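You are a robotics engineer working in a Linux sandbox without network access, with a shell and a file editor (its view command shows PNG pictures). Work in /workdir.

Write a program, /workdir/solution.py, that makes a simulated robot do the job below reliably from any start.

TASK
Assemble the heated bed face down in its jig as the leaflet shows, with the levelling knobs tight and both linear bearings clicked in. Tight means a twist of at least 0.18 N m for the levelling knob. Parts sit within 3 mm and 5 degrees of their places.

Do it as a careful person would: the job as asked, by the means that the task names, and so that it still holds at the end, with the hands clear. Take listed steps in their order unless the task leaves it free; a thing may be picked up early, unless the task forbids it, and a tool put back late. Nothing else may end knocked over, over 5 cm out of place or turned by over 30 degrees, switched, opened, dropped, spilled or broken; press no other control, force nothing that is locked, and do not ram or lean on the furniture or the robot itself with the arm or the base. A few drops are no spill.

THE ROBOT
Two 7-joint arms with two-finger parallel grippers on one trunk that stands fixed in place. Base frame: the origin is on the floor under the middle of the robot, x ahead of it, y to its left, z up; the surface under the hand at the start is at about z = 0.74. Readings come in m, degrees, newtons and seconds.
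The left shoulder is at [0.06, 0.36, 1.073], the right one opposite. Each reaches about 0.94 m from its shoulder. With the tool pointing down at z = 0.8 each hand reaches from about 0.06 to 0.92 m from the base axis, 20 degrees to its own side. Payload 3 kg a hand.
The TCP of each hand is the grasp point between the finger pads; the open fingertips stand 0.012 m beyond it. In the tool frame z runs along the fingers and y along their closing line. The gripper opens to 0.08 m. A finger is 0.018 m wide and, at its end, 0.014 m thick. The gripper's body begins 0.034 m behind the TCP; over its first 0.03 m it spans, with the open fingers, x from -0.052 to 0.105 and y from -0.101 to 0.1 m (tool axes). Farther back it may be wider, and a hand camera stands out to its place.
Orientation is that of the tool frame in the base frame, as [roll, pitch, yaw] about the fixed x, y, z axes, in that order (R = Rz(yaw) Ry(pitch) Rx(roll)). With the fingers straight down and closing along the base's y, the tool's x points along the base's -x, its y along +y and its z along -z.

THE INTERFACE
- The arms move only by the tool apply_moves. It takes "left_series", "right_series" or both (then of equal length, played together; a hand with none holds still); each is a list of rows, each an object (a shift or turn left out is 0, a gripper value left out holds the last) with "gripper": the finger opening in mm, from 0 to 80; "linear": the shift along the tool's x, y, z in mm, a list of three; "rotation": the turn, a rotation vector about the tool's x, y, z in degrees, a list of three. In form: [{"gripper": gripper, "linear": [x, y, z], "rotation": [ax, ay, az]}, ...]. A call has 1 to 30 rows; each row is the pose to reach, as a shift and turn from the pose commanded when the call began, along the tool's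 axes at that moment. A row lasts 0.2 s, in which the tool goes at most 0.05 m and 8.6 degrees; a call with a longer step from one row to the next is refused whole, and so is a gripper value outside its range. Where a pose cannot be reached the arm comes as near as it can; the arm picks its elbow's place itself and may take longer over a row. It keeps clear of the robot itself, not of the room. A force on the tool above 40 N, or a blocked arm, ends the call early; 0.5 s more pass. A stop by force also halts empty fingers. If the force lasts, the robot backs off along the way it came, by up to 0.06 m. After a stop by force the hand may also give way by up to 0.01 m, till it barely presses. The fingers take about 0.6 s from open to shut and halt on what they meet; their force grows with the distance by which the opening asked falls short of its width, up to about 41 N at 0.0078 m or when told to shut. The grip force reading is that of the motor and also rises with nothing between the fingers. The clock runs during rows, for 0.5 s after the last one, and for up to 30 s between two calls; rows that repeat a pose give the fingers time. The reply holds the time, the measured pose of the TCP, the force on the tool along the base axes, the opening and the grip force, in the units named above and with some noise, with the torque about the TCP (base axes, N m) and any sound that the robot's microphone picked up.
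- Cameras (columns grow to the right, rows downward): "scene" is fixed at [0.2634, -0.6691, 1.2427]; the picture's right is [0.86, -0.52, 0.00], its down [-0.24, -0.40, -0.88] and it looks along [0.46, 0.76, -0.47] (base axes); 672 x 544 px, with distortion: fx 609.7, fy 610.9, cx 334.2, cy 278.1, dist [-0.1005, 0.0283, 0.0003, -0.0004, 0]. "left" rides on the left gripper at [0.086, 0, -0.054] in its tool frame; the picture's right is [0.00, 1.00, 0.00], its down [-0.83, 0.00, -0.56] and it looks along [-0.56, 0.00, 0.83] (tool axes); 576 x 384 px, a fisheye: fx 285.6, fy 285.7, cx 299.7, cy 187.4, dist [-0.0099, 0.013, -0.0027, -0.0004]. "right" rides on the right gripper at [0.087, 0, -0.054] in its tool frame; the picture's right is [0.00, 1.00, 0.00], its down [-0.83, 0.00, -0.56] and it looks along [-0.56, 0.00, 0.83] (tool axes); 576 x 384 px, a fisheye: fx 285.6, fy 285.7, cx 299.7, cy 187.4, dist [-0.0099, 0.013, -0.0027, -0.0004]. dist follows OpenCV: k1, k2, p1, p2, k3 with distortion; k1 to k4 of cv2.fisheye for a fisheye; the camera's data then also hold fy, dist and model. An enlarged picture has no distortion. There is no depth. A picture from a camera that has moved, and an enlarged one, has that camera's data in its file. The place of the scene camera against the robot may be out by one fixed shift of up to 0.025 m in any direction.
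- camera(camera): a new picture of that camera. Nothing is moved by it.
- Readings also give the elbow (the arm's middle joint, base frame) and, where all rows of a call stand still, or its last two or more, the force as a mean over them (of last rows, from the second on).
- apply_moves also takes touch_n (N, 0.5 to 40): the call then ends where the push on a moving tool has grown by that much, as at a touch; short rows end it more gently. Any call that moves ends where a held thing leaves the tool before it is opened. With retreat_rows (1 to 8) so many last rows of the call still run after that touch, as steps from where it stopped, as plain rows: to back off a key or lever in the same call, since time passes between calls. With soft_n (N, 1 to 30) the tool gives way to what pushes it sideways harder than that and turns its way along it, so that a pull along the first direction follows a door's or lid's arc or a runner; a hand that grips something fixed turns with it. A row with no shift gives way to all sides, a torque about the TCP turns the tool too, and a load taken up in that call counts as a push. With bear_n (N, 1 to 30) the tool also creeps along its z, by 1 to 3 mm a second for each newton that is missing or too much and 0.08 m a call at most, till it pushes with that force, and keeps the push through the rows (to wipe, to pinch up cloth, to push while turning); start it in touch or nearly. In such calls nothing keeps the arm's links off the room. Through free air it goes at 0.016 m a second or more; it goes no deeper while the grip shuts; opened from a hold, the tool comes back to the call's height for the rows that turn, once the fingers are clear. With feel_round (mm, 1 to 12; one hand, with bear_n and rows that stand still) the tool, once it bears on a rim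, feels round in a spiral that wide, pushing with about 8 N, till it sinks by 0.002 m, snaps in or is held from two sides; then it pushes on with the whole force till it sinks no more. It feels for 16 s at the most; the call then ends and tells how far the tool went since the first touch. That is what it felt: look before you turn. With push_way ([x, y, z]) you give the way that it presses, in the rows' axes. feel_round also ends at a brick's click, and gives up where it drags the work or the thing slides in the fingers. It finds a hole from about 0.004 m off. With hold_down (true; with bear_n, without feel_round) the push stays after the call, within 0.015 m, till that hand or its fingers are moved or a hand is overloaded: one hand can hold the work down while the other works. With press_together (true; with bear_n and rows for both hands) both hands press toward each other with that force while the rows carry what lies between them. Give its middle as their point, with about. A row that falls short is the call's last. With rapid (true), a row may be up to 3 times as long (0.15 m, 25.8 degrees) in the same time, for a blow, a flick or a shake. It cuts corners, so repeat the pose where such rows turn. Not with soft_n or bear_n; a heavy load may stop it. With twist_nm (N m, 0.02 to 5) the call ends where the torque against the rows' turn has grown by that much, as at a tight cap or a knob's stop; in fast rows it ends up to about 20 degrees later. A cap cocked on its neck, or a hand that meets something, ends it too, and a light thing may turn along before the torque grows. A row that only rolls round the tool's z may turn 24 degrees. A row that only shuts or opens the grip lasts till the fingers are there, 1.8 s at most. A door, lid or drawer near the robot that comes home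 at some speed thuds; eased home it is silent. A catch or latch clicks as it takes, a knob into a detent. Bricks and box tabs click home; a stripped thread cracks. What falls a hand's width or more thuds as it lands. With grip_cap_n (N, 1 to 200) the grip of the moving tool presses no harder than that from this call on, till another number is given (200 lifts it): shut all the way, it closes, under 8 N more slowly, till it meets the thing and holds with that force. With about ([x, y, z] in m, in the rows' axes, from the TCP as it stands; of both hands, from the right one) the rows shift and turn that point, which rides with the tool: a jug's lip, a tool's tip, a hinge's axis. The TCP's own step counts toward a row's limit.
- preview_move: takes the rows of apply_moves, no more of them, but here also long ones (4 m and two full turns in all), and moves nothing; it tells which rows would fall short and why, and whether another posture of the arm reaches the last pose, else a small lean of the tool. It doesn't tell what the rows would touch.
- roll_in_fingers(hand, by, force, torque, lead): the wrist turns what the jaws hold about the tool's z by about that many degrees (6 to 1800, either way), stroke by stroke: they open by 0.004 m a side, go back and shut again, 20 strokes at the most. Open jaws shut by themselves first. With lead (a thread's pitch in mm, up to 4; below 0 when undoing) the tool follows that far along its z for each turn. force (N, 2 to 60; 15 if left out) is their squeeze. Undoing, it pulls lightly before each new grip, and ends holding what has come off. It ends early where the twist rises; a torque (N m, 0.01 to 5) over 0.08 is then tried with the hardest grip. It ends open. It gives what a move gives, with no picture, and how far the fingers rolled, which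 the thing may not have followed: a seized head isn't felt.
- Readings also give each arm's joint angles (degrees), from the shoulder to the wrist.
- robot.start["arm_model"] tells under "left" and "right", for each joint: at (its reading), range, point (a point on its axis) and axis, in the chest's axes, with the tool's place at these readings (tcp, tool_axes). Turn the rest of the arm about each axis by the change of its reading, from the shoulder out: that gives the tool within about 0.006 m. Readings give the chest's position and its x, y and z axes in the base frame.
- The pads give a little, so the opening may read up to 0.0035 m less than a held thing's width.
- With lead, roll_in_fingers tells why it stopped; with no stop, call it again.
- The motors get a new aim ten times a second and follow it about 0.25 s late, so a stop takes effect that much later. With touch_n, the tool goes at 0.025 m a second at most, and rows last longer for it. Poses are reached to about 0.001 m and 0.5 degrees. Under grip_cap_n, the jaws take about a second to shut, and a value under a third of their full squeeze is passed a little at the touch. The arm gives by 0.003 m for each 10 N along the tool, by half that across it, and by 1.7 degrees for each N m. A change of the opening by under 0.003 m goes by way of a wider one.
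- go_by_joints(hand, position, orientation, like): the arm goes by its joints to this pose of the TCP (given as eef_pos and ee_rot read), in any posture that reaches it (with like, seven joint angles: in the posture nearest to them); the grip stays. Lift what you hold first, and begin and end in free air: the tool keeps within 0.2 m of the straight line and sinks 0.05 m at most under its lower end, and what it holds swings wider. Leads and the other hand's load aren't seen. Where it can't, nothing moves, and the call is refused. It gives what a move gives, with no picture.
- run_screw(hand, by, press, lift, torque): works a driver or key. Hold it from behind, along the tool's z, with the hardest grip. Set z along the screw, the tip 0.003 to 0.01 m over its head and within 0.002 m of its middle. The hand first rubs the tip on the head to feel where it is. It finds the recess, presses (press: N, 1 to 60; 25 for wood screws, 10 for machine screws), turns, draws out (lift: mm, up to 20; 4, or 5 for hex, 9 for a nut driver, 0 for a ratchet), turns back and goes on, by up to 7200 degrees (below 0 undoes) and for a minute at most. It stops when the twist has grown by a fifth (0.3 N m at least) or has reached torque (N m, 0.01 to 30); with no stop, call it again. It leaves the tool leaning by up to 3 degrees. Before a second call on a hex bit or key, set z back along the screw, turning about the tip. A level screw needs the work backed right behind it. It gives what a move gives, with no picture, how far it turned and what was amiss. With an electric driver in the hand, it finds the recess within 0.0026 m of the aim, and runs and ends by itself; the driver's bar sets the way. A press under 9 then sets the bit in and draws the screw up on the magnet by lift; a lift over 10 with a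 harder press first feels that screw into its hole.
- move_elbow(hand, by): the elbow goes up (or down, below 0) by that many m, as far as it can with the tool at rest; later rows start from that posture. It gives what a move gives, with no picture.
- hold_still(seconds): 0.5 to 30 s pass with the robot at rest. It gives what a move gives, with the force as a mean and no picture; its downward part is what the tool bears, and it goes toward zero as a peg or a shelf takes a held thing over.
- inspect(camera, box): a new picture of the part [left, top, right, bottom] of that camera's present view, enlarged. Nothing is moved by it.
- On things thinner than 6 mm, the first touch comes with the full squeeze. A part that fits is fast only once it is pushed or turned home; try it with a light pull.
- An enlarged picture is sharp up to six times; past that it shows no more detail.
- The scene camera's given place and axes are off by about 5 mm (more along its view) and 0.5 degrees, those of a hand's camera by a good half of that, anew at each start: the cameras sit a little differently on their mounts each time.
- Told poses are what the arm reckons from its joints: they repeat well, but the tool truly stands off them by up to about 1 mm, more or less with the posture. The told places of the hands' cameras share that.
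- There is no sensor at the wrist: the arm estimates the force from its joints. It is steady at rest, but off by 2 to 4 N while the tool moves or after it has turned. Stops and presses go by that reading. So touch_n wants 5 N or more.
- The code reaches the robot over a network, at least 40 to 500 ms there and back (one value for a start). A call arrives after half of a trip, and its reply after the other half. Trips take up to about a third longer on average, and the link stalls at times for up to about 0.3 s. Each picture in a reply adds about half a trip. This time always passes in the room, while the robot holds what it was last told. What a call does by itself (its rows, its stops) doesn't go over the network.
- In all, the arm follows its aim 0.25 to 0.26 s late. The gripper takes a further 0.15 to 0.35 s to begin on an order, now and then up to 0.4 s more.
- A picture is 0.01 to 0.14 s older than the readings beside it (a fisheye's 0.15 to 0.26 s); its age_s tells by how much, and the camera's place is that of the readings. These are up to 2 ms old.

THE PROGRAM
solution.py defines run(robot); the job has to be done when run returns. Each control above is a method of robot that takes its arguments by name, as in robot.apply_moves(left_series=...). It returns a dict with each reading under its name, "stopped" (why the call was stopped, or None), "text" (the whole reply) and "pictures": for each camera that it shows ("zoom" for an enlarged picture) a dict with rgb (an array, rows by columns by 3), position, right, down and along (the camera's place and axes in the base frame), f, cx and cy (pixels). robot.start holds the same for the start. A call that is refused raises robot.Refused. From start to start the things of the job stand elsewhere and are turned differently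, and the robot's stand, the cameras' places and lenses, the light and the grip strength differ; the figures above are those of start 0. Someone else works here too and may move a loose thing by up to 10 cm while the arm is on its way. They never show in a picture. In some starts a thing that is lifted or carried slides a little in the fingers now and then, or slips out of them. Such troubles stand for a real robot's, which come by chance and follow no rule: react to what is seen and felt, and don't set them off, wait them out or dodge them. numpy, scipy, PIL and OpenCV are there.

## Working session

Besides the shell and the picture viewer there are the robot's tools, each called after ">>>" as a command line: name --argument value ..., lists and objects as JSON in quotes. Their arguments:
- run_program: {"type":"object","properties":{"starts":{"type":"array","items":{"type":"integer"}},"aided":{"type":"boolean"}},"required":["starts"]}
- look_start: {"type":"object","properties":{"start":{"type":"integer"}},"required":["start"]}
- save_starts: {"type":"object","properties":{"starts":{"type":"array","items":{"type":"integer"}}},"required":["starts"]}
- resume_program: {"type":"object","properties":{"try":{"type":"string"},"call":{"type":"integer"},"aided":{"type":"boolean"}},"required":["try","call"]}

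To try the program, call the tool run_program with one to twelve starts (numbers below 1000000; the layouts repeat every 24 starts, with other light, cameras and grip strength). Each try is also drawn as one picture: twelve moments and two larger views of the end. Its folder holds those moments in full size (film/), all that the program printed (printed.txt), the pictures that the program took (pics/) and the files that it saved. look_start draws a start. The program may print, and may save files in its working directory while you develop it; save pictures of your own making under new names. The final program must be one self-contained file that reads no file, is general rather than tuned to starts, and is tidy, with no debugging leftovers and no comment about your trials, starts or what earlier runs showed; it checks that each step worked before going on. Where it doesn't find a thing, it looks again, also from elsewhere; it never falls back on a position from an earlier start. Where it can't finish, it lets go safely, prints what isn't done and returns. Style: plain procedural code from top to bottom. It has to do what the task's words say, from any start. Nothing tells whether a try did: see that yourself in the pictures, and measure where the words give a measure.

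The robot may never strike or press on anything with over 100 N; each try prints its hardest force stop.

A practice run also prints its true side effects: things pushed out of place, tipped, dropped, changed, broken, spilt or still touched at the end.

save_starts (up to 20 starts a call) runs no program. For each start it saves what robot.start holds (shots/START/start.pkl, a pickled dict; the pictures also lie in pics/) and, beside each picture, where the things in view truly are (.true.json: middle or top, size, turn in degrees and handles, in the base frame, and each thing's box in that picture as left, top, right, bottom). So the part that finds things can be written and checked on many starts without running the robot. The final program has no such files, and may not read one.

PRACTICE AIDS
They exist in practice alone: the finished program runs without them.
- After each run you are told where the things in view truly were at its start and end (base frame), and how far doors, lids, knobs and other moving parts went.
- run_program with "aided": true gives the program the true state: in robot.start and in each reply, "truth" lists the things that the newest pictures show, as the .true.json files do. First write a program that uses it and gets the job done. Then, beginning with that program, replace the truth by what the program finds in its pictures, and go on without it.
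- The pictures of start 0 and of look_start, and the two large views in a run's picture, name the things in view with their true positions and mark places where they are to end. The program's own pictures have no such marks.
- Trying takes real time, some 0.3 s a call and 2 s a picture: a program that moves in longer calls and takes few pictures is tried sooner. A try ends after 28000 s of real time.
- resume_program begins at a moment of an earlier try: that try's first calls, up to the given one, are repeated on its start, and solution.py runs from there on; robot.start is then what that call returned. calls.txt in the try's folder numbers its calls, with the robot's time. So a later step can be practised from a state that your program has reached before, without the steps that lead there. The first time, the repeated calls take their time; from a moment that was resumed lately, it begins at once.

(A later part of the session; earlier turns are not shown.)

>>> run_program --starts '[144,149,150,152,153,154,161,172,180,181,186,188]' --aided false

```text
start 144: the program ran to its end; ended at 1199 s after 682 calls; force stops 0; side effects: none; picture: runs/037_start144/film.png
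truly, at the start (base frame, m): cable guide middle [0.605, -0.006, 0.747], turned 43.0 degrees; short silicone spacer middle [0.688, -0.023, 0.747], turned -110.0 degrees; silicone spacer middle [0.569, 0.107, 0.749], turned -81.0 degrees; silicone spacer middle [0.759, 0.001, 0.749], turned 66.0 degrees; silicone spacer middle [0.666, -0.142, 0.749], turned 145.0 degrees; bed carriage middle [0.773, 0.482, 0.749], turned 150.0 degrees; linear bearing middle [0.827, -0.078, 0.747], turned -152.0 degrees; linear bearing middle [0.421, -0.133, 0.747], turned 171.0 degrees; levelling knob middle [0.717, 0.314, 0.747], turned -54.0 degrees; levelling knob middle [0.821, -0.263, 0.747], turned -138.0 degrees; levelling knob middle [0.534, -0.182, 0.747], turned -20.0 degrees; levelling knob middle [0.548, 0.261, 0.747], turned -138.0 degrees; pinned planet carrier middle [0.63, -0.345, 0.755], turned -70.0 degrees; heated bed middle [0.705, 0.14, 0.758], turned -90.0 degrees; bare stepper motor middle [0.62, -0.455, 0.771], turned -86.0 degrees; ring gear housing middle [0.757, -0.419, 0.751], turned -78.0 degrees
truly, at the end (base frame, m): cable guide middle [0.781, 0.084, 0.75], turned -90.0 degrees; short silicone spacer middle [0.775, 0.07, 0.753], turned -122.0 degrees; silicone spacer middle [0.776, 0.21, 0.752], turned -47.0 degrees; silicone spacer middle [0.635, 0.07, 0.752], turned 95.0 degrees; silicone spacer middle [0.636, 0.21, 0.752], turned 174.0 degrees; bed carriage middle [0.705, 0.14, 0.77], turned 89.0 degrees; linear bearing middle [0.668, 0.14, 0.775], turned -91.0 degrees; linear bearing middle [0.742, 0.139, 0.774], turned -90.0 degrees; levelling knob middle [0.775, 0.07, 0.77], turned -169.0 degrees; levelling knob middle [0.635, 0.07,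 0.77], turned 142.0 degrees; levelling knob middle [0.635, 0.21, 0.77], turned -56.0 degrees; levelling knob middle [0.775, 0.21, 0.77], turned 175.0 degrees; bare stepper motor middle [0.62, -0.455, 0.771], turned -86.0 degrees; pinned planet carrier middle [0.63, -0.345, 0.755], turned -70.0 degrees; ring gear housing middle [0.757, -0.419, 0.751], turned -78.0 degrees; bearing bridge middle [0.777, -0.757, 0.758], turned -98.0 degrees
The heated bed is assembled.

start 149: the program ran to its end; ended at 1129 s after 664 calls; force stops 0; side effects: none; picture: runs/037_start149/film.png
truly, at the start (base frame, m): cable guide middle [0.563, -0.024, 0.747], turned -24.0 degrees; short silicone spacer middle [0.663, -0.037, 0.747], turned 9.0 degrees; silicone spacer middle [0.908, -0.115, 0.749], turned 48.0 degrees; silicone spacer middle [0.594, 0.036, 0.749], turned -110.0 degrees; silicone spacer middle [0.444, 0.091, 0.749], turned 114.0 degrees; bed carriage middle [0.511, 0.421, 0.749], turned -94.0 degrees; linear bearing middle [0.484, 0.066, 0.747], turned 78.0 degrees; linear bearing middle [0.687, -0.165, 0.747], turned -1.0 degrees; levelling knob middle [0.771, 0.017, 0.747], turned -64.0 degrees; levelling knob middle [0.528, -0.134, 0.747], turned 175.0 degrees; levelling knob middle [0.468, -0.018, 0.747], turned -11.0 degrees; levelling knob middle [0.76, 0.342, 0.747], turned -19.0 degrees; pinned planet carrier middle [0.58, -0.295, 0.755], turned -70.0 degrees; heated bed middle [0.655, 0.19, 0.758], turned -90.0 degrees; ring gear housing middle [0.707, -0.368, 0.751], turned -78.0 degrees; bare stepper motor middle [0.57, -0.405, 0.771], turned -86.0 degrees
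truly, at the end (base frame, m): cable guide middle [0.73, 0.134, 0.75], turned -91.0 degrees; short silicone spacer middle [0.724, 0.12, 0.753], turned 62.0 degrees; silicone spacer middle [0.585, 0.121, 0.752], turned -19.0 degrees; silicone spacer middle [0.585, 0.261, 0.752], turned -90.0 degrees; silicone spacer middle [0.726, 0.259, 0.752], turned 163.0 degrees; bed carriage middle [0.655, 0.191, 0.77], turned -90.0 degrees; linear bearing middle [0.692, 0.19, 0.774], turned 90.0 degrees; linear bearing middle [0.618, 0.191, 0.775], turned -91.0 degrees; levelling knob middle [0.585, 0.121, 0.77], turned 166.0 degrees; levelling knob middle [0.725, 0.26, 0.77], turned 175.0 degrees; levelling knob middle [0.725, 0.12, 0.77], turned -114.0 degrees; levelling knob middle [0.585, 0.261, 0.77], turned -150.0 degrees; bare stepper motor middle [0.57, -0.405, 0.771], turned -86.0 degrees; pinned planet carrier middle [0.58, -0.295, 0.755], turned -70.0 degrees; bearing bridge middle [0.728, -0.706, 0.758], turned -98.0 degrees; ring gear housing middle [0.707, -0.368, 0.751], turned -78.0 degrees
The heated bed is assembled.

start 150: the program ran to its end; ended at 1116 s after 648 calls; force stops 0; side effects: none; picture: runs/037_start150/film.png
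truly, at the start (base frame, m): cable guide middle [0.871, -0.184, 0.747], turned 22.0 degrees; short silicone spacer middle [0.414, -0.042, 0.747], turned -120.0 degrees; silicone spacer middle [0.496, 0.093, 0.749], turned 65.0 degrees; silicone spacer middle [0.68, 0.023, 0.749], turned -179.0 degrees; silicone spacer middle [0.678, -0.272, 0.749], turned -28.0 degrees; bed carriage middle [0.553, 0.401, 0.749], turned 48.0 degrees; linear bearing middle [0.671, -0.103, 0.747], turned -130.0 degrees; linear bearing middle [0.746, -0.041, 0.747], turned 115.0 degrees; levelling knob middle [0.5, 0.033, 0.747], turned -32.0 degrees; levelling knob middle [0.6, -0.108, 0.747], turned -157.0 degrees; levelling knob middle [0.605, -0.254, 0.747], turned 137.0 degrees; levelling knob middle [0.733, 0.302, 0.747], turned -143.0 degrees; pinned planet carrier middle [0.58, -0.345, 0.755], turned -70.0 degrees; bare stepper motor middle [0.57, -0.455, 0.771], turned -86.0 degrees; ring gear housing middle [0.707, -0.418, 0.751], turned -78.0 degrees; heated bed middle [0.655, 0.14, 0.758], turned -90.0 degrees
truly, at the end (base frame, m): cable guide middle [0.73, 0.084, 0.75], turned -91.0 degrees; short silicone spacer middle [0.724, 0.07, 0.753], turned -117.0 degrees; silicone spacer middle [0.585, 0.21, 0.752], turned -162.0 degrees; silicone spacer middle [0.585, 0.071, 0.752], turned 17.0 degrees; bed carriage middle [0.655, 0.141, 0.77], turned 90.0 degrees; linear bearing middle [0.618, 0.141, 0.775], turned -90.0 degrees; linear bearing middle [0.692, 0.14, 0.774], turned 90.0 degrees; levelling knob middle [0.725, 0.07, 0.77], turned -121.0 degrees; levelling knob middle [0.585, 0.211, 0.77], turned 133.0 degrees; levelling knob middle [0.585, 0.071, 0.77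], turned 98.0 degrees; levelling knob middle [0.725, 0.21, 0.77], turned 101.0 degrees; bare stepper motor middle [0.57, -0.455, 0.771], turned -86.0 degrees; pinned planet carrier middle [0.58, -0.345, 0.755], turned -70.0 degrees; ring gear housing middle [0.707, -0.418, 0.751], turned -78.0 degrees; bearing bridge middle [0.728, -0.756, 0.758], turned -98.0 degrees; leaflet middle [0.899, -0.59, 0.873], turned -90.0 degrees
The heated bed is assembled.

start 152: the program ran to its end; ended at 1246 s after 652 calls; force stops 0; side effects: none; picture: runs/037_start152/film.png
truly, at the start (base frame, m): cable guide middle [0.558, -0.124, 0.747], turned 66.0 degrees; short silicone spacer middle [0.607, -0.207, 0.747], turned 54.0 degrees; silicone spacer middle [0.832, 0.189, 0.749], turned 157.0 degrees; silicone spacer middle [0.728, -0.228, 0.749], turned 14.0 degrees; silicone spacer middle [0.567, 0.162, 0.749], turned -5.0 degrees; bed carriage middle [0.605, 0.459, 0.749], turned 100.0 degrees; linear bearing middle [0.734, 0.001, 0.747], turned -171.0 degrees; linear bearing middle [0.679, -0.124, 0.747], turned -22.0 degrees; levelling knob middle [0.498, 0.082, 0.747], turned 166.0 degrees; levelling knob middle [0.664, -0.061, 0.747], turned 63.0 degrees; levelling knob middle [0.564, -0.041, 0.747], turned 4.0 degrees; levelling knob middle [0.747, 0.376, 0.747], turned -51.0 degrees; pinned planet carrier middle [0.63, -0.295, 0.755], turned -70.0 degrees; bare stepper motor middle [0.62, -0.405, 0.771], turned -86.0 degrees; heated bed middle [0.705, 0.19, 0.758], turned -90.0 degrees; ring gear housing middle [0.757, -0.368, 0.751], turned -78.0 degrees
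truly, at the end (base frame, m): cable guide middle [0.781, 0.134, 0.75], turned -89.0 degrees; short silicone spacer middle [0.775, 0.12, 0.753], turned 160.0 degrees; silicone spacer middle [0.636, 0.26, 0.752], turned 104.0 degrees; silicone spacer middle [0.635, 0.121, 0.752], turned 55.0 degrees; bed carriage middle [0.705, 0.191, 0.77], turned 90.0 degrees; linear bearing middle [0.742, 0.191, 0.774], turned 89.0 degrees; linear bearing middle [0.668, 0.191, 0.775], turned -90.0 degrees; levelling knob middle [0.775, 0.12, 0.77], turned 47.0 degrees; levelling knob middle [0.635, 0.12, 0.77], turned 25.0 degrees; levelling knob middle [0.775, 0.26, 0.77], turned -5.0 degrees; levelling knob middle [0.635, 0.26, 0.77], turned -138.0 degrees; bare stepper motor middle [0.62, -0.405, 0.771], turned -86.0 degrees; pinned planet carrier middle [0.63, -0.295, 0.755], turned -70.0 degrees; ring gear housing middle [0.757, -0.368, 0.751], turned -78.0 degrees; bearing bridge middle [0.778, -0.706, 0.758], turned -98.0 degrees
The heated bed is assembled.

start 153: the program ran to its end; ended at 1234 s after 677 calls; force stops 0; side effects: none; picture: runs/037_start153/film.png
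truly, at the start (base frame, m): cable guide middle [0.81, 0.042, 0.747], turned -69.0 degrees; short silicone spacer middle [0.602, 0.176, 0.747], turned -3.0 degrees; silicone spacer middle [0.605, 0.089, 0.749], turned -82.0 degrees; silicone spacer middle [0.829, -0.148, 0.749], turned 15.0 degrees; silicone spacer middle [0.872, -0.127, 0.749], turned 78.0 degrees; bed carriage middle [0.713, 0.513, 0.749], turned -138.0 degrees; linear bearing middle [0.672, -0.12, 0.747], turned -166.0 degrees; linear bearing middle [0.739, 0.036, 0.747], turned 87.0 degrees; levelling knob middle [0.566, 0.229, 0.747], turned 28.0 degrees; levelling knob middle [0.596, -0.04, 0.747], turned 149.0 degrees; levelling knob middle [0.66, 0.041, 0.747], turned 122.0 degrees; levelling knob middle [0.885, 0.496, 0.747], turned -135.0 degrees; bare stepper motor middle [0.67, -0.355, 0.771], turned -86.0 degrees; pinned planet carrier middle [0.68, -0.245, 0.755], turned -70.0 degrees; ring gear housing middle [0.807, -0.318, 0.751], turned -78.0 degrees; heated bed middle [0.755, 0.24, 0.758], turned -90.0 degrees
truly, at the end (base frame, m): cable guide middle [0.83, 0.184, 0.75], turned -89.0 degrees; short silicone spacer middle [0.825, 0.17, 0.753], turned 32.0 degrees; silicone spacer middle [0.685, 0.31, 0.752], turned 76.0 degrees; silicone spacer middle [0.684, 0.17, 0.752], turned 22.0 degrees; bed carriage middle [0.755, 0.24, 0.77], turned 89.0 degrees; linear bearing middle [0.718, 0.24, 0.775], turned 90.0 degrees; linear bearing middle [0.792, 0.24, 0.774], turned 90.0 degrees; levelling knob middle [0.824, 0.17, 0.77], turned -123.0 degrees; levelling knob middle [0.825, 0.31, 0.77], turned 138.0 degrees; levelling knob middle [0.685, 0.31, 0.77], turned 53.0 degrees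; levelling knob middle [0.684, 0.17, 0.77], turned 100.0 degrees; bare stepper motor middle [0.67, -0.355, 0.771], turned -86.0 degrees; bearing bridge middle [0.828, -0.656, 0.758], turned -98.0 degrees; pinned planet carrier middle [0.68, -0.245, 0.755], turned -70.0 degrees; ring gear housing middle [0.807, -0.318, 0.751], turned -78.0 degrees
The heated bed is assembled.

start 154: the program ran to its end; ended at 1189 s after 648 calls; force stops 0; side effects: none; picture: runs/037_start154/film.png
truly, at the start (base frame, m): cable guide middle [0.683, -0.17, 0.747], turned 157.0 degrees; short silicone spacer middle [0.489, -0.157, 0.747], turned 26.0 degrees; silicone spacer middle [0.829, -0.21, 0.749], turned -146.0 degrees; silicone spacer middle [0.815, -0.033, 0.749], turned -81.0 degrees; silicone spacer middle [0.678, -0.033, 0.749], turned -111.0 degrees; bed carriage middle [0.526, 0.437, 0.749], turned 92.0 degrees; linear bearing middle [0.492, 0.094, 0.747], turned 75.0 degrees; linear bearing middle [0.779, 0.021, 0.747], turned -144.0 degrees; levelling knob middle [0.698, 0.345, 0.747], turned -5.0 degrees; levelling knob middle [0.55, -0.024, 0.747], turned -54.0 degrees; levelling knob middle [0.632, -0.098, 0.747], turned 17.0 degrees; levelling knob middle [0.759, 0.348, 0.747], turned 8.0 degrees; pinned planet carrier middle [0.63, -0.295, 0.755], turned -70.0 degrees; bare stepper motor middle [0.62, -0.405, 0.771], turned -86.0 degrees; heated bed middle [0.705, 0.19, 0.758], turned -90.0 degrees; ring gear housing middle [0.757, -0.369, 0.751], turned -78.0 degrees
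truly, at the end (base frame, m): cable guide middle [0.78, 0.134, 0.75], turned -91.0 degrees; short silicone spacer middle [0.774, 0.12, 0.753], turned 35.0 degrees; silicone spacer middle [0.634, 0.121, 0.752], turned -115.0 degrees; silicone spacer middle [0.775, 0.259, 0.752], turned -81.0 degrees; bed carriage middle [0.706, 0.19, 0.77], turned 90.0 degrees; linear bearing middle [0.743, 0.19, 0.774], turned 89.0 degrees; linear bearing middle [0.669, 0.19, 0.775], turned -90.0 degrees; levelling knob middle [0.775, 0.26, 0.77], turned -83.0 degrees; levelling knob middle [0.774, 0.12, 0.77], turned -132.0 degrees; levelling knob middle [0.634, 0.12, 0.77], turned -32.0 degrees; levelling knob middle [0.635, 0.26, 0.77], turned -86.0 degrees; bare stepper motor middle [0.62, -0.405, 0.771], turned -86.0 degrees; pinned planet carrier middle [0.63, -0.295, 0.755], turned -70.0 degrees; ring gear housing middle [0.757, -0.369, 0.751], turned -78.0 degrees; bearing bridge middle [0.777, -0.707, 0.758], turned -98.0 degrees
The heated bed is assembled.

start 161: the program ran to its end; ended at 1215 s after 666 calls; force stops 0; side effects: none; picture: runs/037_start161/film.png
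truly, at the start (base frame, m): cable guide middle [0.719, 0.045, 0.747], turned -27.0 degrees; short silicone spacer middle [0.695, -0.005, 0.747], turned -72.0 degrees; silicone spacer middle [0.596, -0.189, 0.749], turned 11.0 degrees; silicone spacer middle [0.472, 0.192, 0.749], turned 70.0 degrees; silicone spacer middle [0.75, -0.014, 0.749], turned -69.0 degrees; bed carriage middle [0.658, 0.426, 0.749], turned -108.0 degrees; linear bearing middle [0.433, 0.084, 0.747], turned 48.0 degrees; linear bearing middle [0.426, 0.005, 0.747], turned 130.0 degrees; levelling knob middle [0.55, 0.019, 0.747], turned -18.0 degrees; levelling knob middle [0.5, 0.106, 0.747], turned -120.0 degrees; levelling knob middle [0.423, -0.157, 0.747], turned -178.0 degrees; levelling knob middle [0.875, 0.432, 0.747], turned 77.0 degrees; heated bed middle [0.655, 0.19, 0.758], turned -90.0 degrees; pinned planet carrier middle [0.58, -0.295, 0.755], turned -70.0 degrees; bare stepper motor middle [0.57, -0.405, 0.771], turned -86.0 degrees; ring gear housing middle [0.707, -0.368, 0.751], turned -78.0 degrees
truly, at the end (base frame, m): cable guide middle [0.73, 0.134, 0.75], turned -90.0 degrees; short silicone spacer middle [0.724, 0.12, 0.753], turned -22.0 degrees; silicone spacer middle [0.585, 0.261, 0.752], turned 61.0 degrees; silicone spacer middle [0.725, 0.26, 0.752], turned 130.0 degrees; silicone spacer middle [0.584, 0.121, 0.752], turned 1.0 degrees; bed carriage middle [0.655, 0.19, 0.77], turned -90.0 degrees; linear bearing middle [0.692, 0.19, 0.774], turned 90.0 degrees; linear bearing middle [0.618, 0.191, 0.775], turned 90.0 degrees; levelling knob middle [0.725, 0.26, 0.77], turned -37.0 degrees; levelling knob middle [0.724, 0.12, 0.77], turned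 158.0 degrees; levelling knob middle [0.585, 0.261, 0.77], turned 147.0 degrees; levelling knob middle [0.584, 0.121, 0.77], turned 19.0 degrees; bare stepper motor middle [0.57, -0.405, 0.771], turned -86.0 degrees; pinned planet carrier middle [0.58, -0.295, 0.755], turned -70.0 degrees; bearing bridge middle [0.728, -0.706, 0.758], turned -98.0 degrees; ring gear housing middle [0.707, -0.368, 0.751], turned -78.0 degrees
The heated bed is assembled.

start 172: the program ran to its end; ended at 1206 s after 705 calls; force stops 0; side effects: none; picture: runs/037_start172/film.png
truly, at the start (base frame, m): cable guide middle [0.915, -0.229, 0.747], turned 136.0 degrees; short silicone spacer middle [0.825, 0.052, 0.747], turned 20.0 degrees; silicone spacer middle [0.736, -0.159, 0.749], turned -169.0 degrees; silicone spacer middle [0.514, 0.05, 0.749], turned 44.0 degrees; silicone spacer middle [0.767, -0.344, 0.749], turned -99.0 degrees; bed carriage middle [0.575, 0.341, 0.749], turned 10.0 degrees; linear bearing middle [0.623, -0.058, 0.747], turned -157.0 degrees; linear bearing middle [0.517, -0.106, 0.747], turned 58.0 degrees; levelling knob middle [0.548, -0.252, 0.747], turned -164.0 degrees; levelling knob middle [0.641, -0.147, 0.747], turned -106.0 degrees; levelling knob middle [0.726, -0.079, 0.747], turned -86.0 degrees; levelling knob middle [0.776, 0.285, 0.747], turned -19.0 degrees; heated bed middle [0.705, 0.09, 0.758], turned -90.0 degrees; pinned planet carrier middle [0.63, -0.395, 0.755], turned -70.0 degrees; bare stepper motor middle [0.62, -0.505, 0.771], turned -86.0 degrees; leaflet middle [0.969, 0.07, 0.873], turned -90.0 degrees
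truly, at the end (base frame, m): cable guide middle [0.78, 0.033, 0.75], turned -91.0 degrees; short silicone spacer middle [0.774, 0.019, 0.753], turned -71.0 degrees; silicone spacer middle [0.634, 0.16, 0.752], turned -148.0 degrees; silicone spacer middle [0.775, 0.16, 0.752], turned 34.0 degrees; silicone spacer middle [0.634, 0.02, 0.752], turned -105.0 degrees; bed carriage middle [0.705, 0.09, 0.77], turned -90.0 degrees; linear bearing middle [0.668, 0.09, 0.775], turned -90.0 degrees; linear bearing middle [0.742, 0.09, 0.774], turned 90.0 degrees; levelling knob middle [0.635, 0.16, 0.77], turned 179.0 degrees; levelling knob middle [0.775, 0.159, 0.77], turned -164.0 degrees; levelling knob middle [0.635, 0.02, 0.77], turned -134.0 degrees; levelling knob middle [0.775, 0.019, 0.77], turned -173.0 degrees; bare stepper motor middle [0.62, -0.505, 0.771], turned -86.0 degrees; pinned planet carrier middle [0.63, -0.395, 0.755], turned -70.0 degrees; ring gear housing middle [0.757, -0.469, 0.751], turned -78.0 degrees; bearing bridge middle [0.777, -0.807, 0.758], turned -98.0 degrees
The heated bed is assembled.

start 180: the program ran to its end; ended at 1278 s after 702 calls; force stops 0; side effects: none; picture: runs/037_start180/film.png
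truly, at the start (base frame, m): cable guide middle [0.767, -0.076, 0.747], turned 126.0 degrees; short silicone spacer middle [0.473, 0.007, 0.747], turned 79.0 degrees; silicone spacer middle [0.789, 0.042, 0.749], turned -109.0 degrees; silicone spacer middle [0.689, -0.063, 0.749], turned -128.0 degrees; silicone spacer middle [0.55, -0.225, 0.749], turned 50.0 degrees; bed carriage middle [0.443, 0.241, 0.749], turned -1.0 degrees; linear bearing middle [0.641, -0.066, 0.747], turned -121.0 degrees; linear bearing middle [0.518, -0.278, 0.747], turned 56.0 degrees; levelling knob middle [0.518, -0.056, 0.747], turned -51.0 degrees; levelling knob middle [0.644, -0.185, 0.747], turned 76.0 degrees; levelling knob middle [0.924, -0.245, 0.747], turned 73.0 degrees; levelling knob middle [0.902, 0.311, 0.747], turned -123.0 degrees; heated bed middle [0.655, 0.09, 0.758], turned -90.0 degrees; leaflet middle [0.927, 0.034, 0.873], turned -89.0 degrees; pinned planet carrier middle [0.58, -0.395, 0.755], turned -70.0 degrees; bare stepper motor middle [0.57, -0.505, 0.771], turned -86.0 degrees
truly, at the end (base frame, m): cable guide middle [0.731, 0.034, 0.75], turned -90.0 degrees; short silicone spacer middle [0.726, 0.02, 0.753], turned 90.0 degrees; silicone spacer middle [0.585, 0.02, 0.752], turned 155.0 degrees; silicone spacer middle [0.585, 0.159, 0.752], turned 95.0 degrees; bed carriage middle [0.655, 0.09, 0.77], turned -90.0 degrees; linear bearing middle [0.692, 0.09, 0.774], turned -90.0 degrees; linear bearing middle [0.618, 0.09, 0.775], turned 90.0 degrees; levelling knob middle [0.725, 0.019, 0.77], turned -174.0 degrees; levelling knob middle [0.726, 0.159, 0.77], turned 46.0 degrees; levelling knob middle [0.585, 0.02, 0.77], turned 43.0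 degrees; levelling knob middle [0.586, 0.16, 0.77], turned 115.0 degrees; bare stepper motor middle [0.57, -0.505, 0.771], turned -86.0 degrees; pinned planet carrier middle [0.58, -0.395, 0.755], turned -70.0 degrees; ring gear housing middle [0.707, -0.469, 0.751], turned -78.0 degrees; bearing bridge middle [0.727, -0.807, 0.758], turned -98.0 degrees; leaflet middle [0.899, -0.64, 0.873], turned -90.0 degrees
The heated bed is assembled.

start 181: the program ran to its end; ended at 1226 s after 693 calls; force stops 0; side effects: none; picture: runs/037_start181/film.png
truly, at the start (base frame, m): cable guide middle [0.445, 0.073, 0.747], turned 152.0 degrees; short silicone spacer middle [0.387, -0.149, 0.747], turned 22.0 degrees; silicone spacer middle [0.524, -0.139, 0.749], turned -51.0 degrees; silicone spacer middle [0.777, -0.001, 0.749], turned 95.0 degrees; silicone spacer middle [0.731, -0.077, 0.749], turned 104.0 degrees; bed carriage middle [0.704, 0.477, 0.749], turned -71.0 degrees; linear bearing middle [0.687, -0.013, 0.747], turned 111.0 degrees; linear bearing middle [0.594, -0.164, 0.747], turned 60.0 degrees; levelling knob middle [0.584, -0.009, 0.747], turned -75.0 degrees; levelling knob middle [0.81, -0.193, 0.747], turned 93.0 degrees; levelling knob middle [0.711, -0.215, 0.747], turned 121.0 degrees; levelling knob middle [0.568, 0.331, 0.747], turned 91.0 degrees; pinned planet carrier middle [0.58, -0.345, 0.755], turned -70.0 degrees; heated bed middle [0.655, 0.14, 0.758], turned -90.0 degrees; bare stepper motor middle [0.57, -0.455, 0.771], turned -86.0 degrees; ring gear housing middle [0.707, -0.418, 0.751], turned -78.0 degrees
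truly, at the end (base frame, m): cable guide middle [0.731, 0.084, 0.75], turned -90.0 degrees; short silicone spacer middle [0.724, 0.07, 0.753], turned 102.0 degrees; silicone spacer middle [0.726, 0.21, 0.752], turned 19.0 degrees; silicone spacer middle [0.585, 0.07, 0.752], turned -169.0 degrees; silicone spacer middle [0.585, 0.21, 0.752], turned 163.0 degrees; bed carriage middle [0.655, 0.141, 0.77], turned -90.0 degrees; linear bearing middle [0.692, 0.141, 0.774], turned 90.0 degrees; linear bearing middle [0.618, 0.141, 0.775], turned 90.0 degrees; levelling knob middle [0.725, 0.21, 0.77], turned -163.0 degrees; levelling knob middle [0.585, 0.21, 0.77], turned 59.0 degrees; levelling knob middle [0.585, 0.07, 0.77], turned 105.0 degrees; levelling knob middle [0.725, 0.07, 0.77], turned -30.0 degrees; bare stepper motor middle [0.57, -0.455, 0.771], turned -86.0 degrees; pinned planet carrier middle [0.58, -0.345, 0.755], turned -70.0 degrees; ring gear housing middle [0.707, -0.418, 0.751], turned -78.0 degrees; bearing bridge middle [0.728, -0.756, 0.758], turned -98.0 degrees
The heated bed is assembled.

start 186: the program ran to its end; ended at 1557 s after 962 calls; force stops 0; side effects: none; picture: runs/037_start186/film.png
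truly, at the start (base frame, m): cable guide middle [0.46, -0.067, 0.747], turned 82.0 degrees; short silicone spacer middle [0.666, -0.18, 0.747], turned 112.0 degrees; silicone spacer middle [0.441, -0.191, 0.749], turned 116.0 degrees; silicone spacer middle [0.646, -0.042, 0.749], turned -96.0 degrees; silicone spacer middle [0.654, -0.24, 0.749], turned -104.0 degrees; bed carriage middle [0.451, 0.368, 0.749], turned 135.0 degrees; linear bearing middle [0.899, -0.115, 0.747], turned 10.0 degrees; linear bearing middle [0.593, -0.085, 0.747], turned -9.0 degrees; levelling knob middle [0.49, 0.047, 0.747], turned 32.0 degrees; levelling knob middle [0.564, -0.155, 0.747], turned 3.0 degrees; levelling knob middle [0.818, -0.171, 0.747], turned 144.0 degrees; levelling knob middle [0.631, 0.282, 0.747], turned 135.0 degrees; heated bed middle [0.655, 0.14, 0.758], turned -90.0 degrees; pinned planet carrier middle [0.58, -0.345, 0.755], turned -70.0 degrees; leaflet middle [0.884, 0.144, 0.873], turned -94.0 degrees; bare stepper motor middle [0.57, -0.455, 0.771], turned -86.0 degrees
truly, at the end (base frame, m): cable guide middle [0.73, 0.084, 0.75], turned -88.0 degrees; short silicone spacer middle [0.724, 0.07, 0.753], turned -122.0 degrees; silicone spacer middle [0.725, 0.21, 0.752], turned -160.0 degrees; silicone spacer middle [0.585, 0.21, 0.752], turned -66.0 degrees; silicone spacer middle [0.585, 0.071, 0.752], turned -65.0 degrees; bed carriage middle [0.655, 0.14, 0.77], turned 90.0 degrees; linear bearing middle [0.618, 0.14, 0.775], turned 90.0 degrees; linear bearing middle [0.692, 0.14, 0.774], turned -90.0 degrees; levelling knob middle [0.725, 0.07, 0.77], turned 18.0 degrees; levelling knob middle [0.585, 0.211, 0.77], turned -55.0 degrees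; levelling knob middle [0.585, 0.071, 0.77], turned 116.0 degrees; levelling knob middle [0.725, 0.21, 0.77], turned 120.0 degrees; bare stepper motor middle [0.57, -0.455, 0.771], turned -86.0 degrees; pinned planet carrier middle [0.58, -0.345, 0.755], turned -70.0 degrees; ring gear housing middle [0.707, -0.418, 0.751], turned -78.0 degrees; bearing bridge middle [0.728, -0.756, 0.758], turned -98.0 degrees
The heated bed is assembled.

start 188: the program ran to its end; ended at 1435 s after 685 calls; force stops 0; side effects: none; picture: runs/037_start188/film.png
truly, at the start (base frame, m): cable guide middle [0.636, -0.015, 0.747], turned -80.0 degrees; short silicone spacer middle [0.777, 0.143, 0.747], turned 173.0 degrees; silicone spacer middle [0.584, -0.107, 0.749], turned -111.0 degrees; silicone spacer middle [0.43, 0.038, 0.749], turned -60.0 degrees; silicone spacer middle [0.746, -0.079, 0.749], turned -35.0 degrees; bed carriage middle [0.533, 0.379, 0.749], turned -36.0 degrees; linear bearing middle [0.515, -0.066, 0.747], turned -88.0 degrees; linear bearing middle [0.59, -0.191, 0.747], turned -92.0 degrees; levelling knob middle [0.916, -0.178, 0.747], turned 127.0 degrees; levelling knob middle [0.574, -0.023, 0.747], turned 67.0 degrees; levelling knob middle [0.437, -0.163, 0.747], turned 159.0 degrees; levelling knob middle [0.704, 0.294, 0.747], turned 0.0 degrees; pinned planet carrier middle [0.58, -0.345, 0.755], turned -70.0 degrees; bare stepper motor middle [0.57, -0.455, 0.771], turned -86.0 degrees; ring gear housing middle [0.707, -0.419, 0.751], turned -78.0 degrees; heated bed middle [0.655, 0.14, 0.758], turned -90.0 degrees
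truly, at the end (base frame, m): cable guide middle [0.731, 0.084, 0.75], turned -90.0 degrees; short silicone spacer middle [0.725, 0.07, 0.753], turned 98.0 degrees; silicone spacer middle [0.585, 0.21, 0.752], turned -75.0 degrees; silicone spacer middle [0.585, 0.07, 0.752], turned 57.0 degrees; bed carriage middle [0.656, 0.14, 0.77], turned -90.0 degrees; linear bearing middle [0.693, 0.14, 0.774], turned -90.0 degrees; linear bearing middle [0.619, 0.14, 0.775], turned -90.0 degrees; levelling knob middle [0.585, 0.07, 0.77], turned 73.0 degrees; levelling knob middle [0.725, 0.069, 0.77], turned -29.0 degrees; levelling knob middle [0.725, 0.209, 0.77], turned 137.0 degrees; levelling knob middle [0.585, 0.21, 0.77], turned -93.0 degrees; bare stepper motor middle [0.57, -0.455, 0.771], turned -86.0 degrees; pinned planet carrier middle [0.58, -0.345, 0.755], turned -70.0 degrees; ring gear housing middle [0.707, -0.419, 0.751], turned -78.0 degrees; bearing bridge middle [0.727, -0.757, 0.758], turned -98.0 degrees; leaflet middle [0.899, -0.59, 0.873], turned -90.0 degrees
The heated bed is assembled.
```

```bash
cd /workdir && cmp solution.py tmp/solution_v037_clean.py && echo same && python -c "import ast;ast.parse(open('solution.py').read());print('ok')" && wc -l solution.py && grep -nE "open\(|pickle|imwrite|truth|np\.load|np\.save" solution.py; ls runs | grep '^037'; for d in runs/037_*; do echo "== $d"; tail -n 4 $d/printed.txt; done
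```

```text
same
ok
1380 solution.py
037_start144
037_start149
037_start150
037_start152
037_start153
037_start154
037_start161
037_start172
037_start180
037_start181
037_start186
037_start188
== runs/037_start144
The heated bed is assembled.
== runs/037_start149
The heated bed is assembled.
== runs/037_start150
The heated bed is assembled.
== runs/037_start152
The heated bed is assembled.
== runs/037_start153
The heated bed is assembled.
== runs/037_start154
The heated bed is assembled.
== runs/037_start161
The heated bed is assembled.
== runs/037_start172
The heated bed is assembled.
== runs/037_start180
The heated bed is assembled.
== runs/037_start181
The heated bed is assembled.
== runs/037_start186
The heated bed is assembled.
== runs/037_start188
The heated bed is assembled.
```

View /workdir/runs/037_start188/film.png

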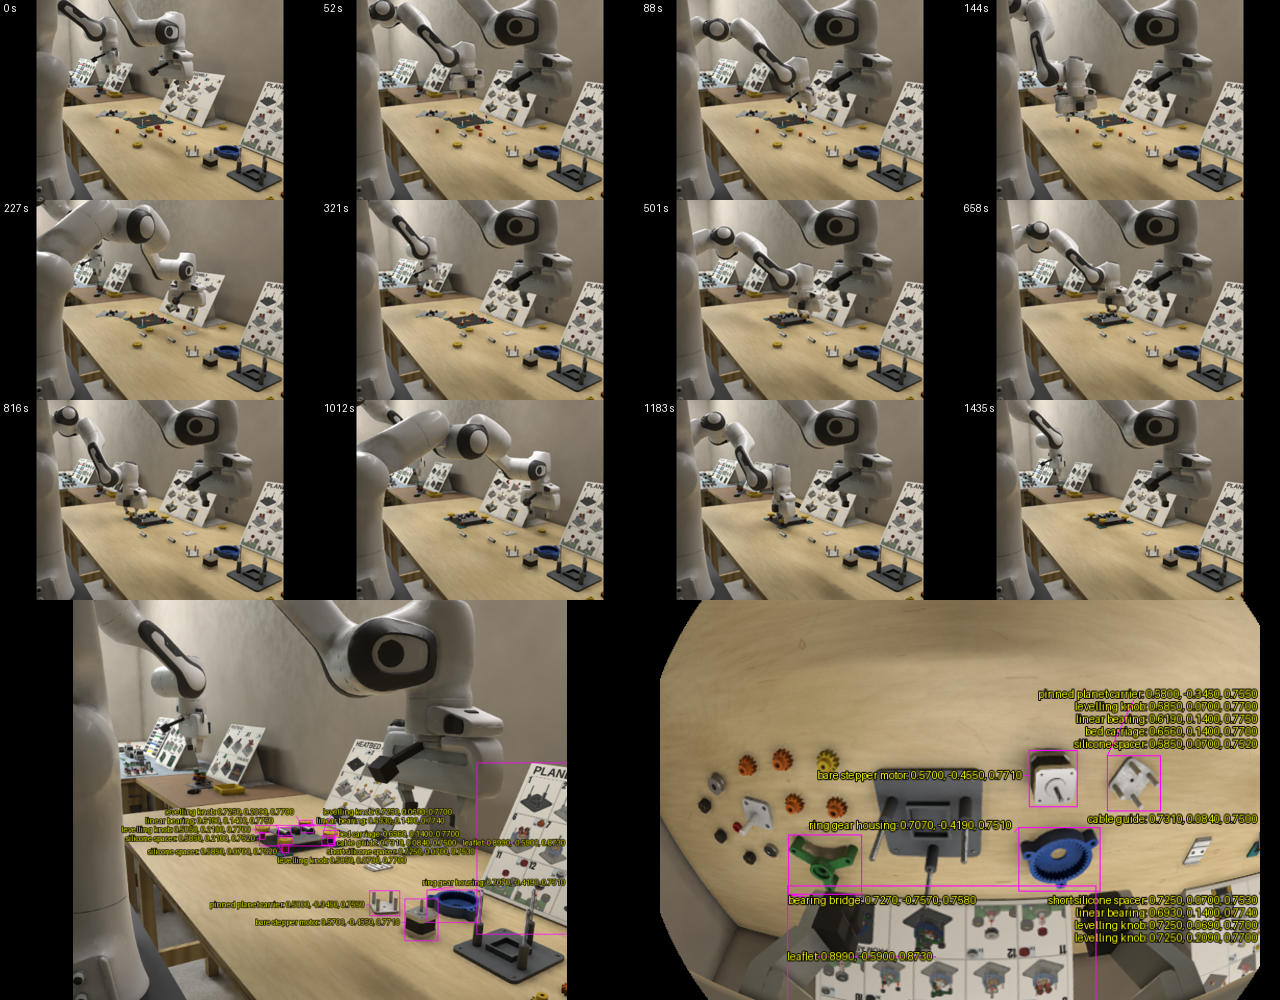

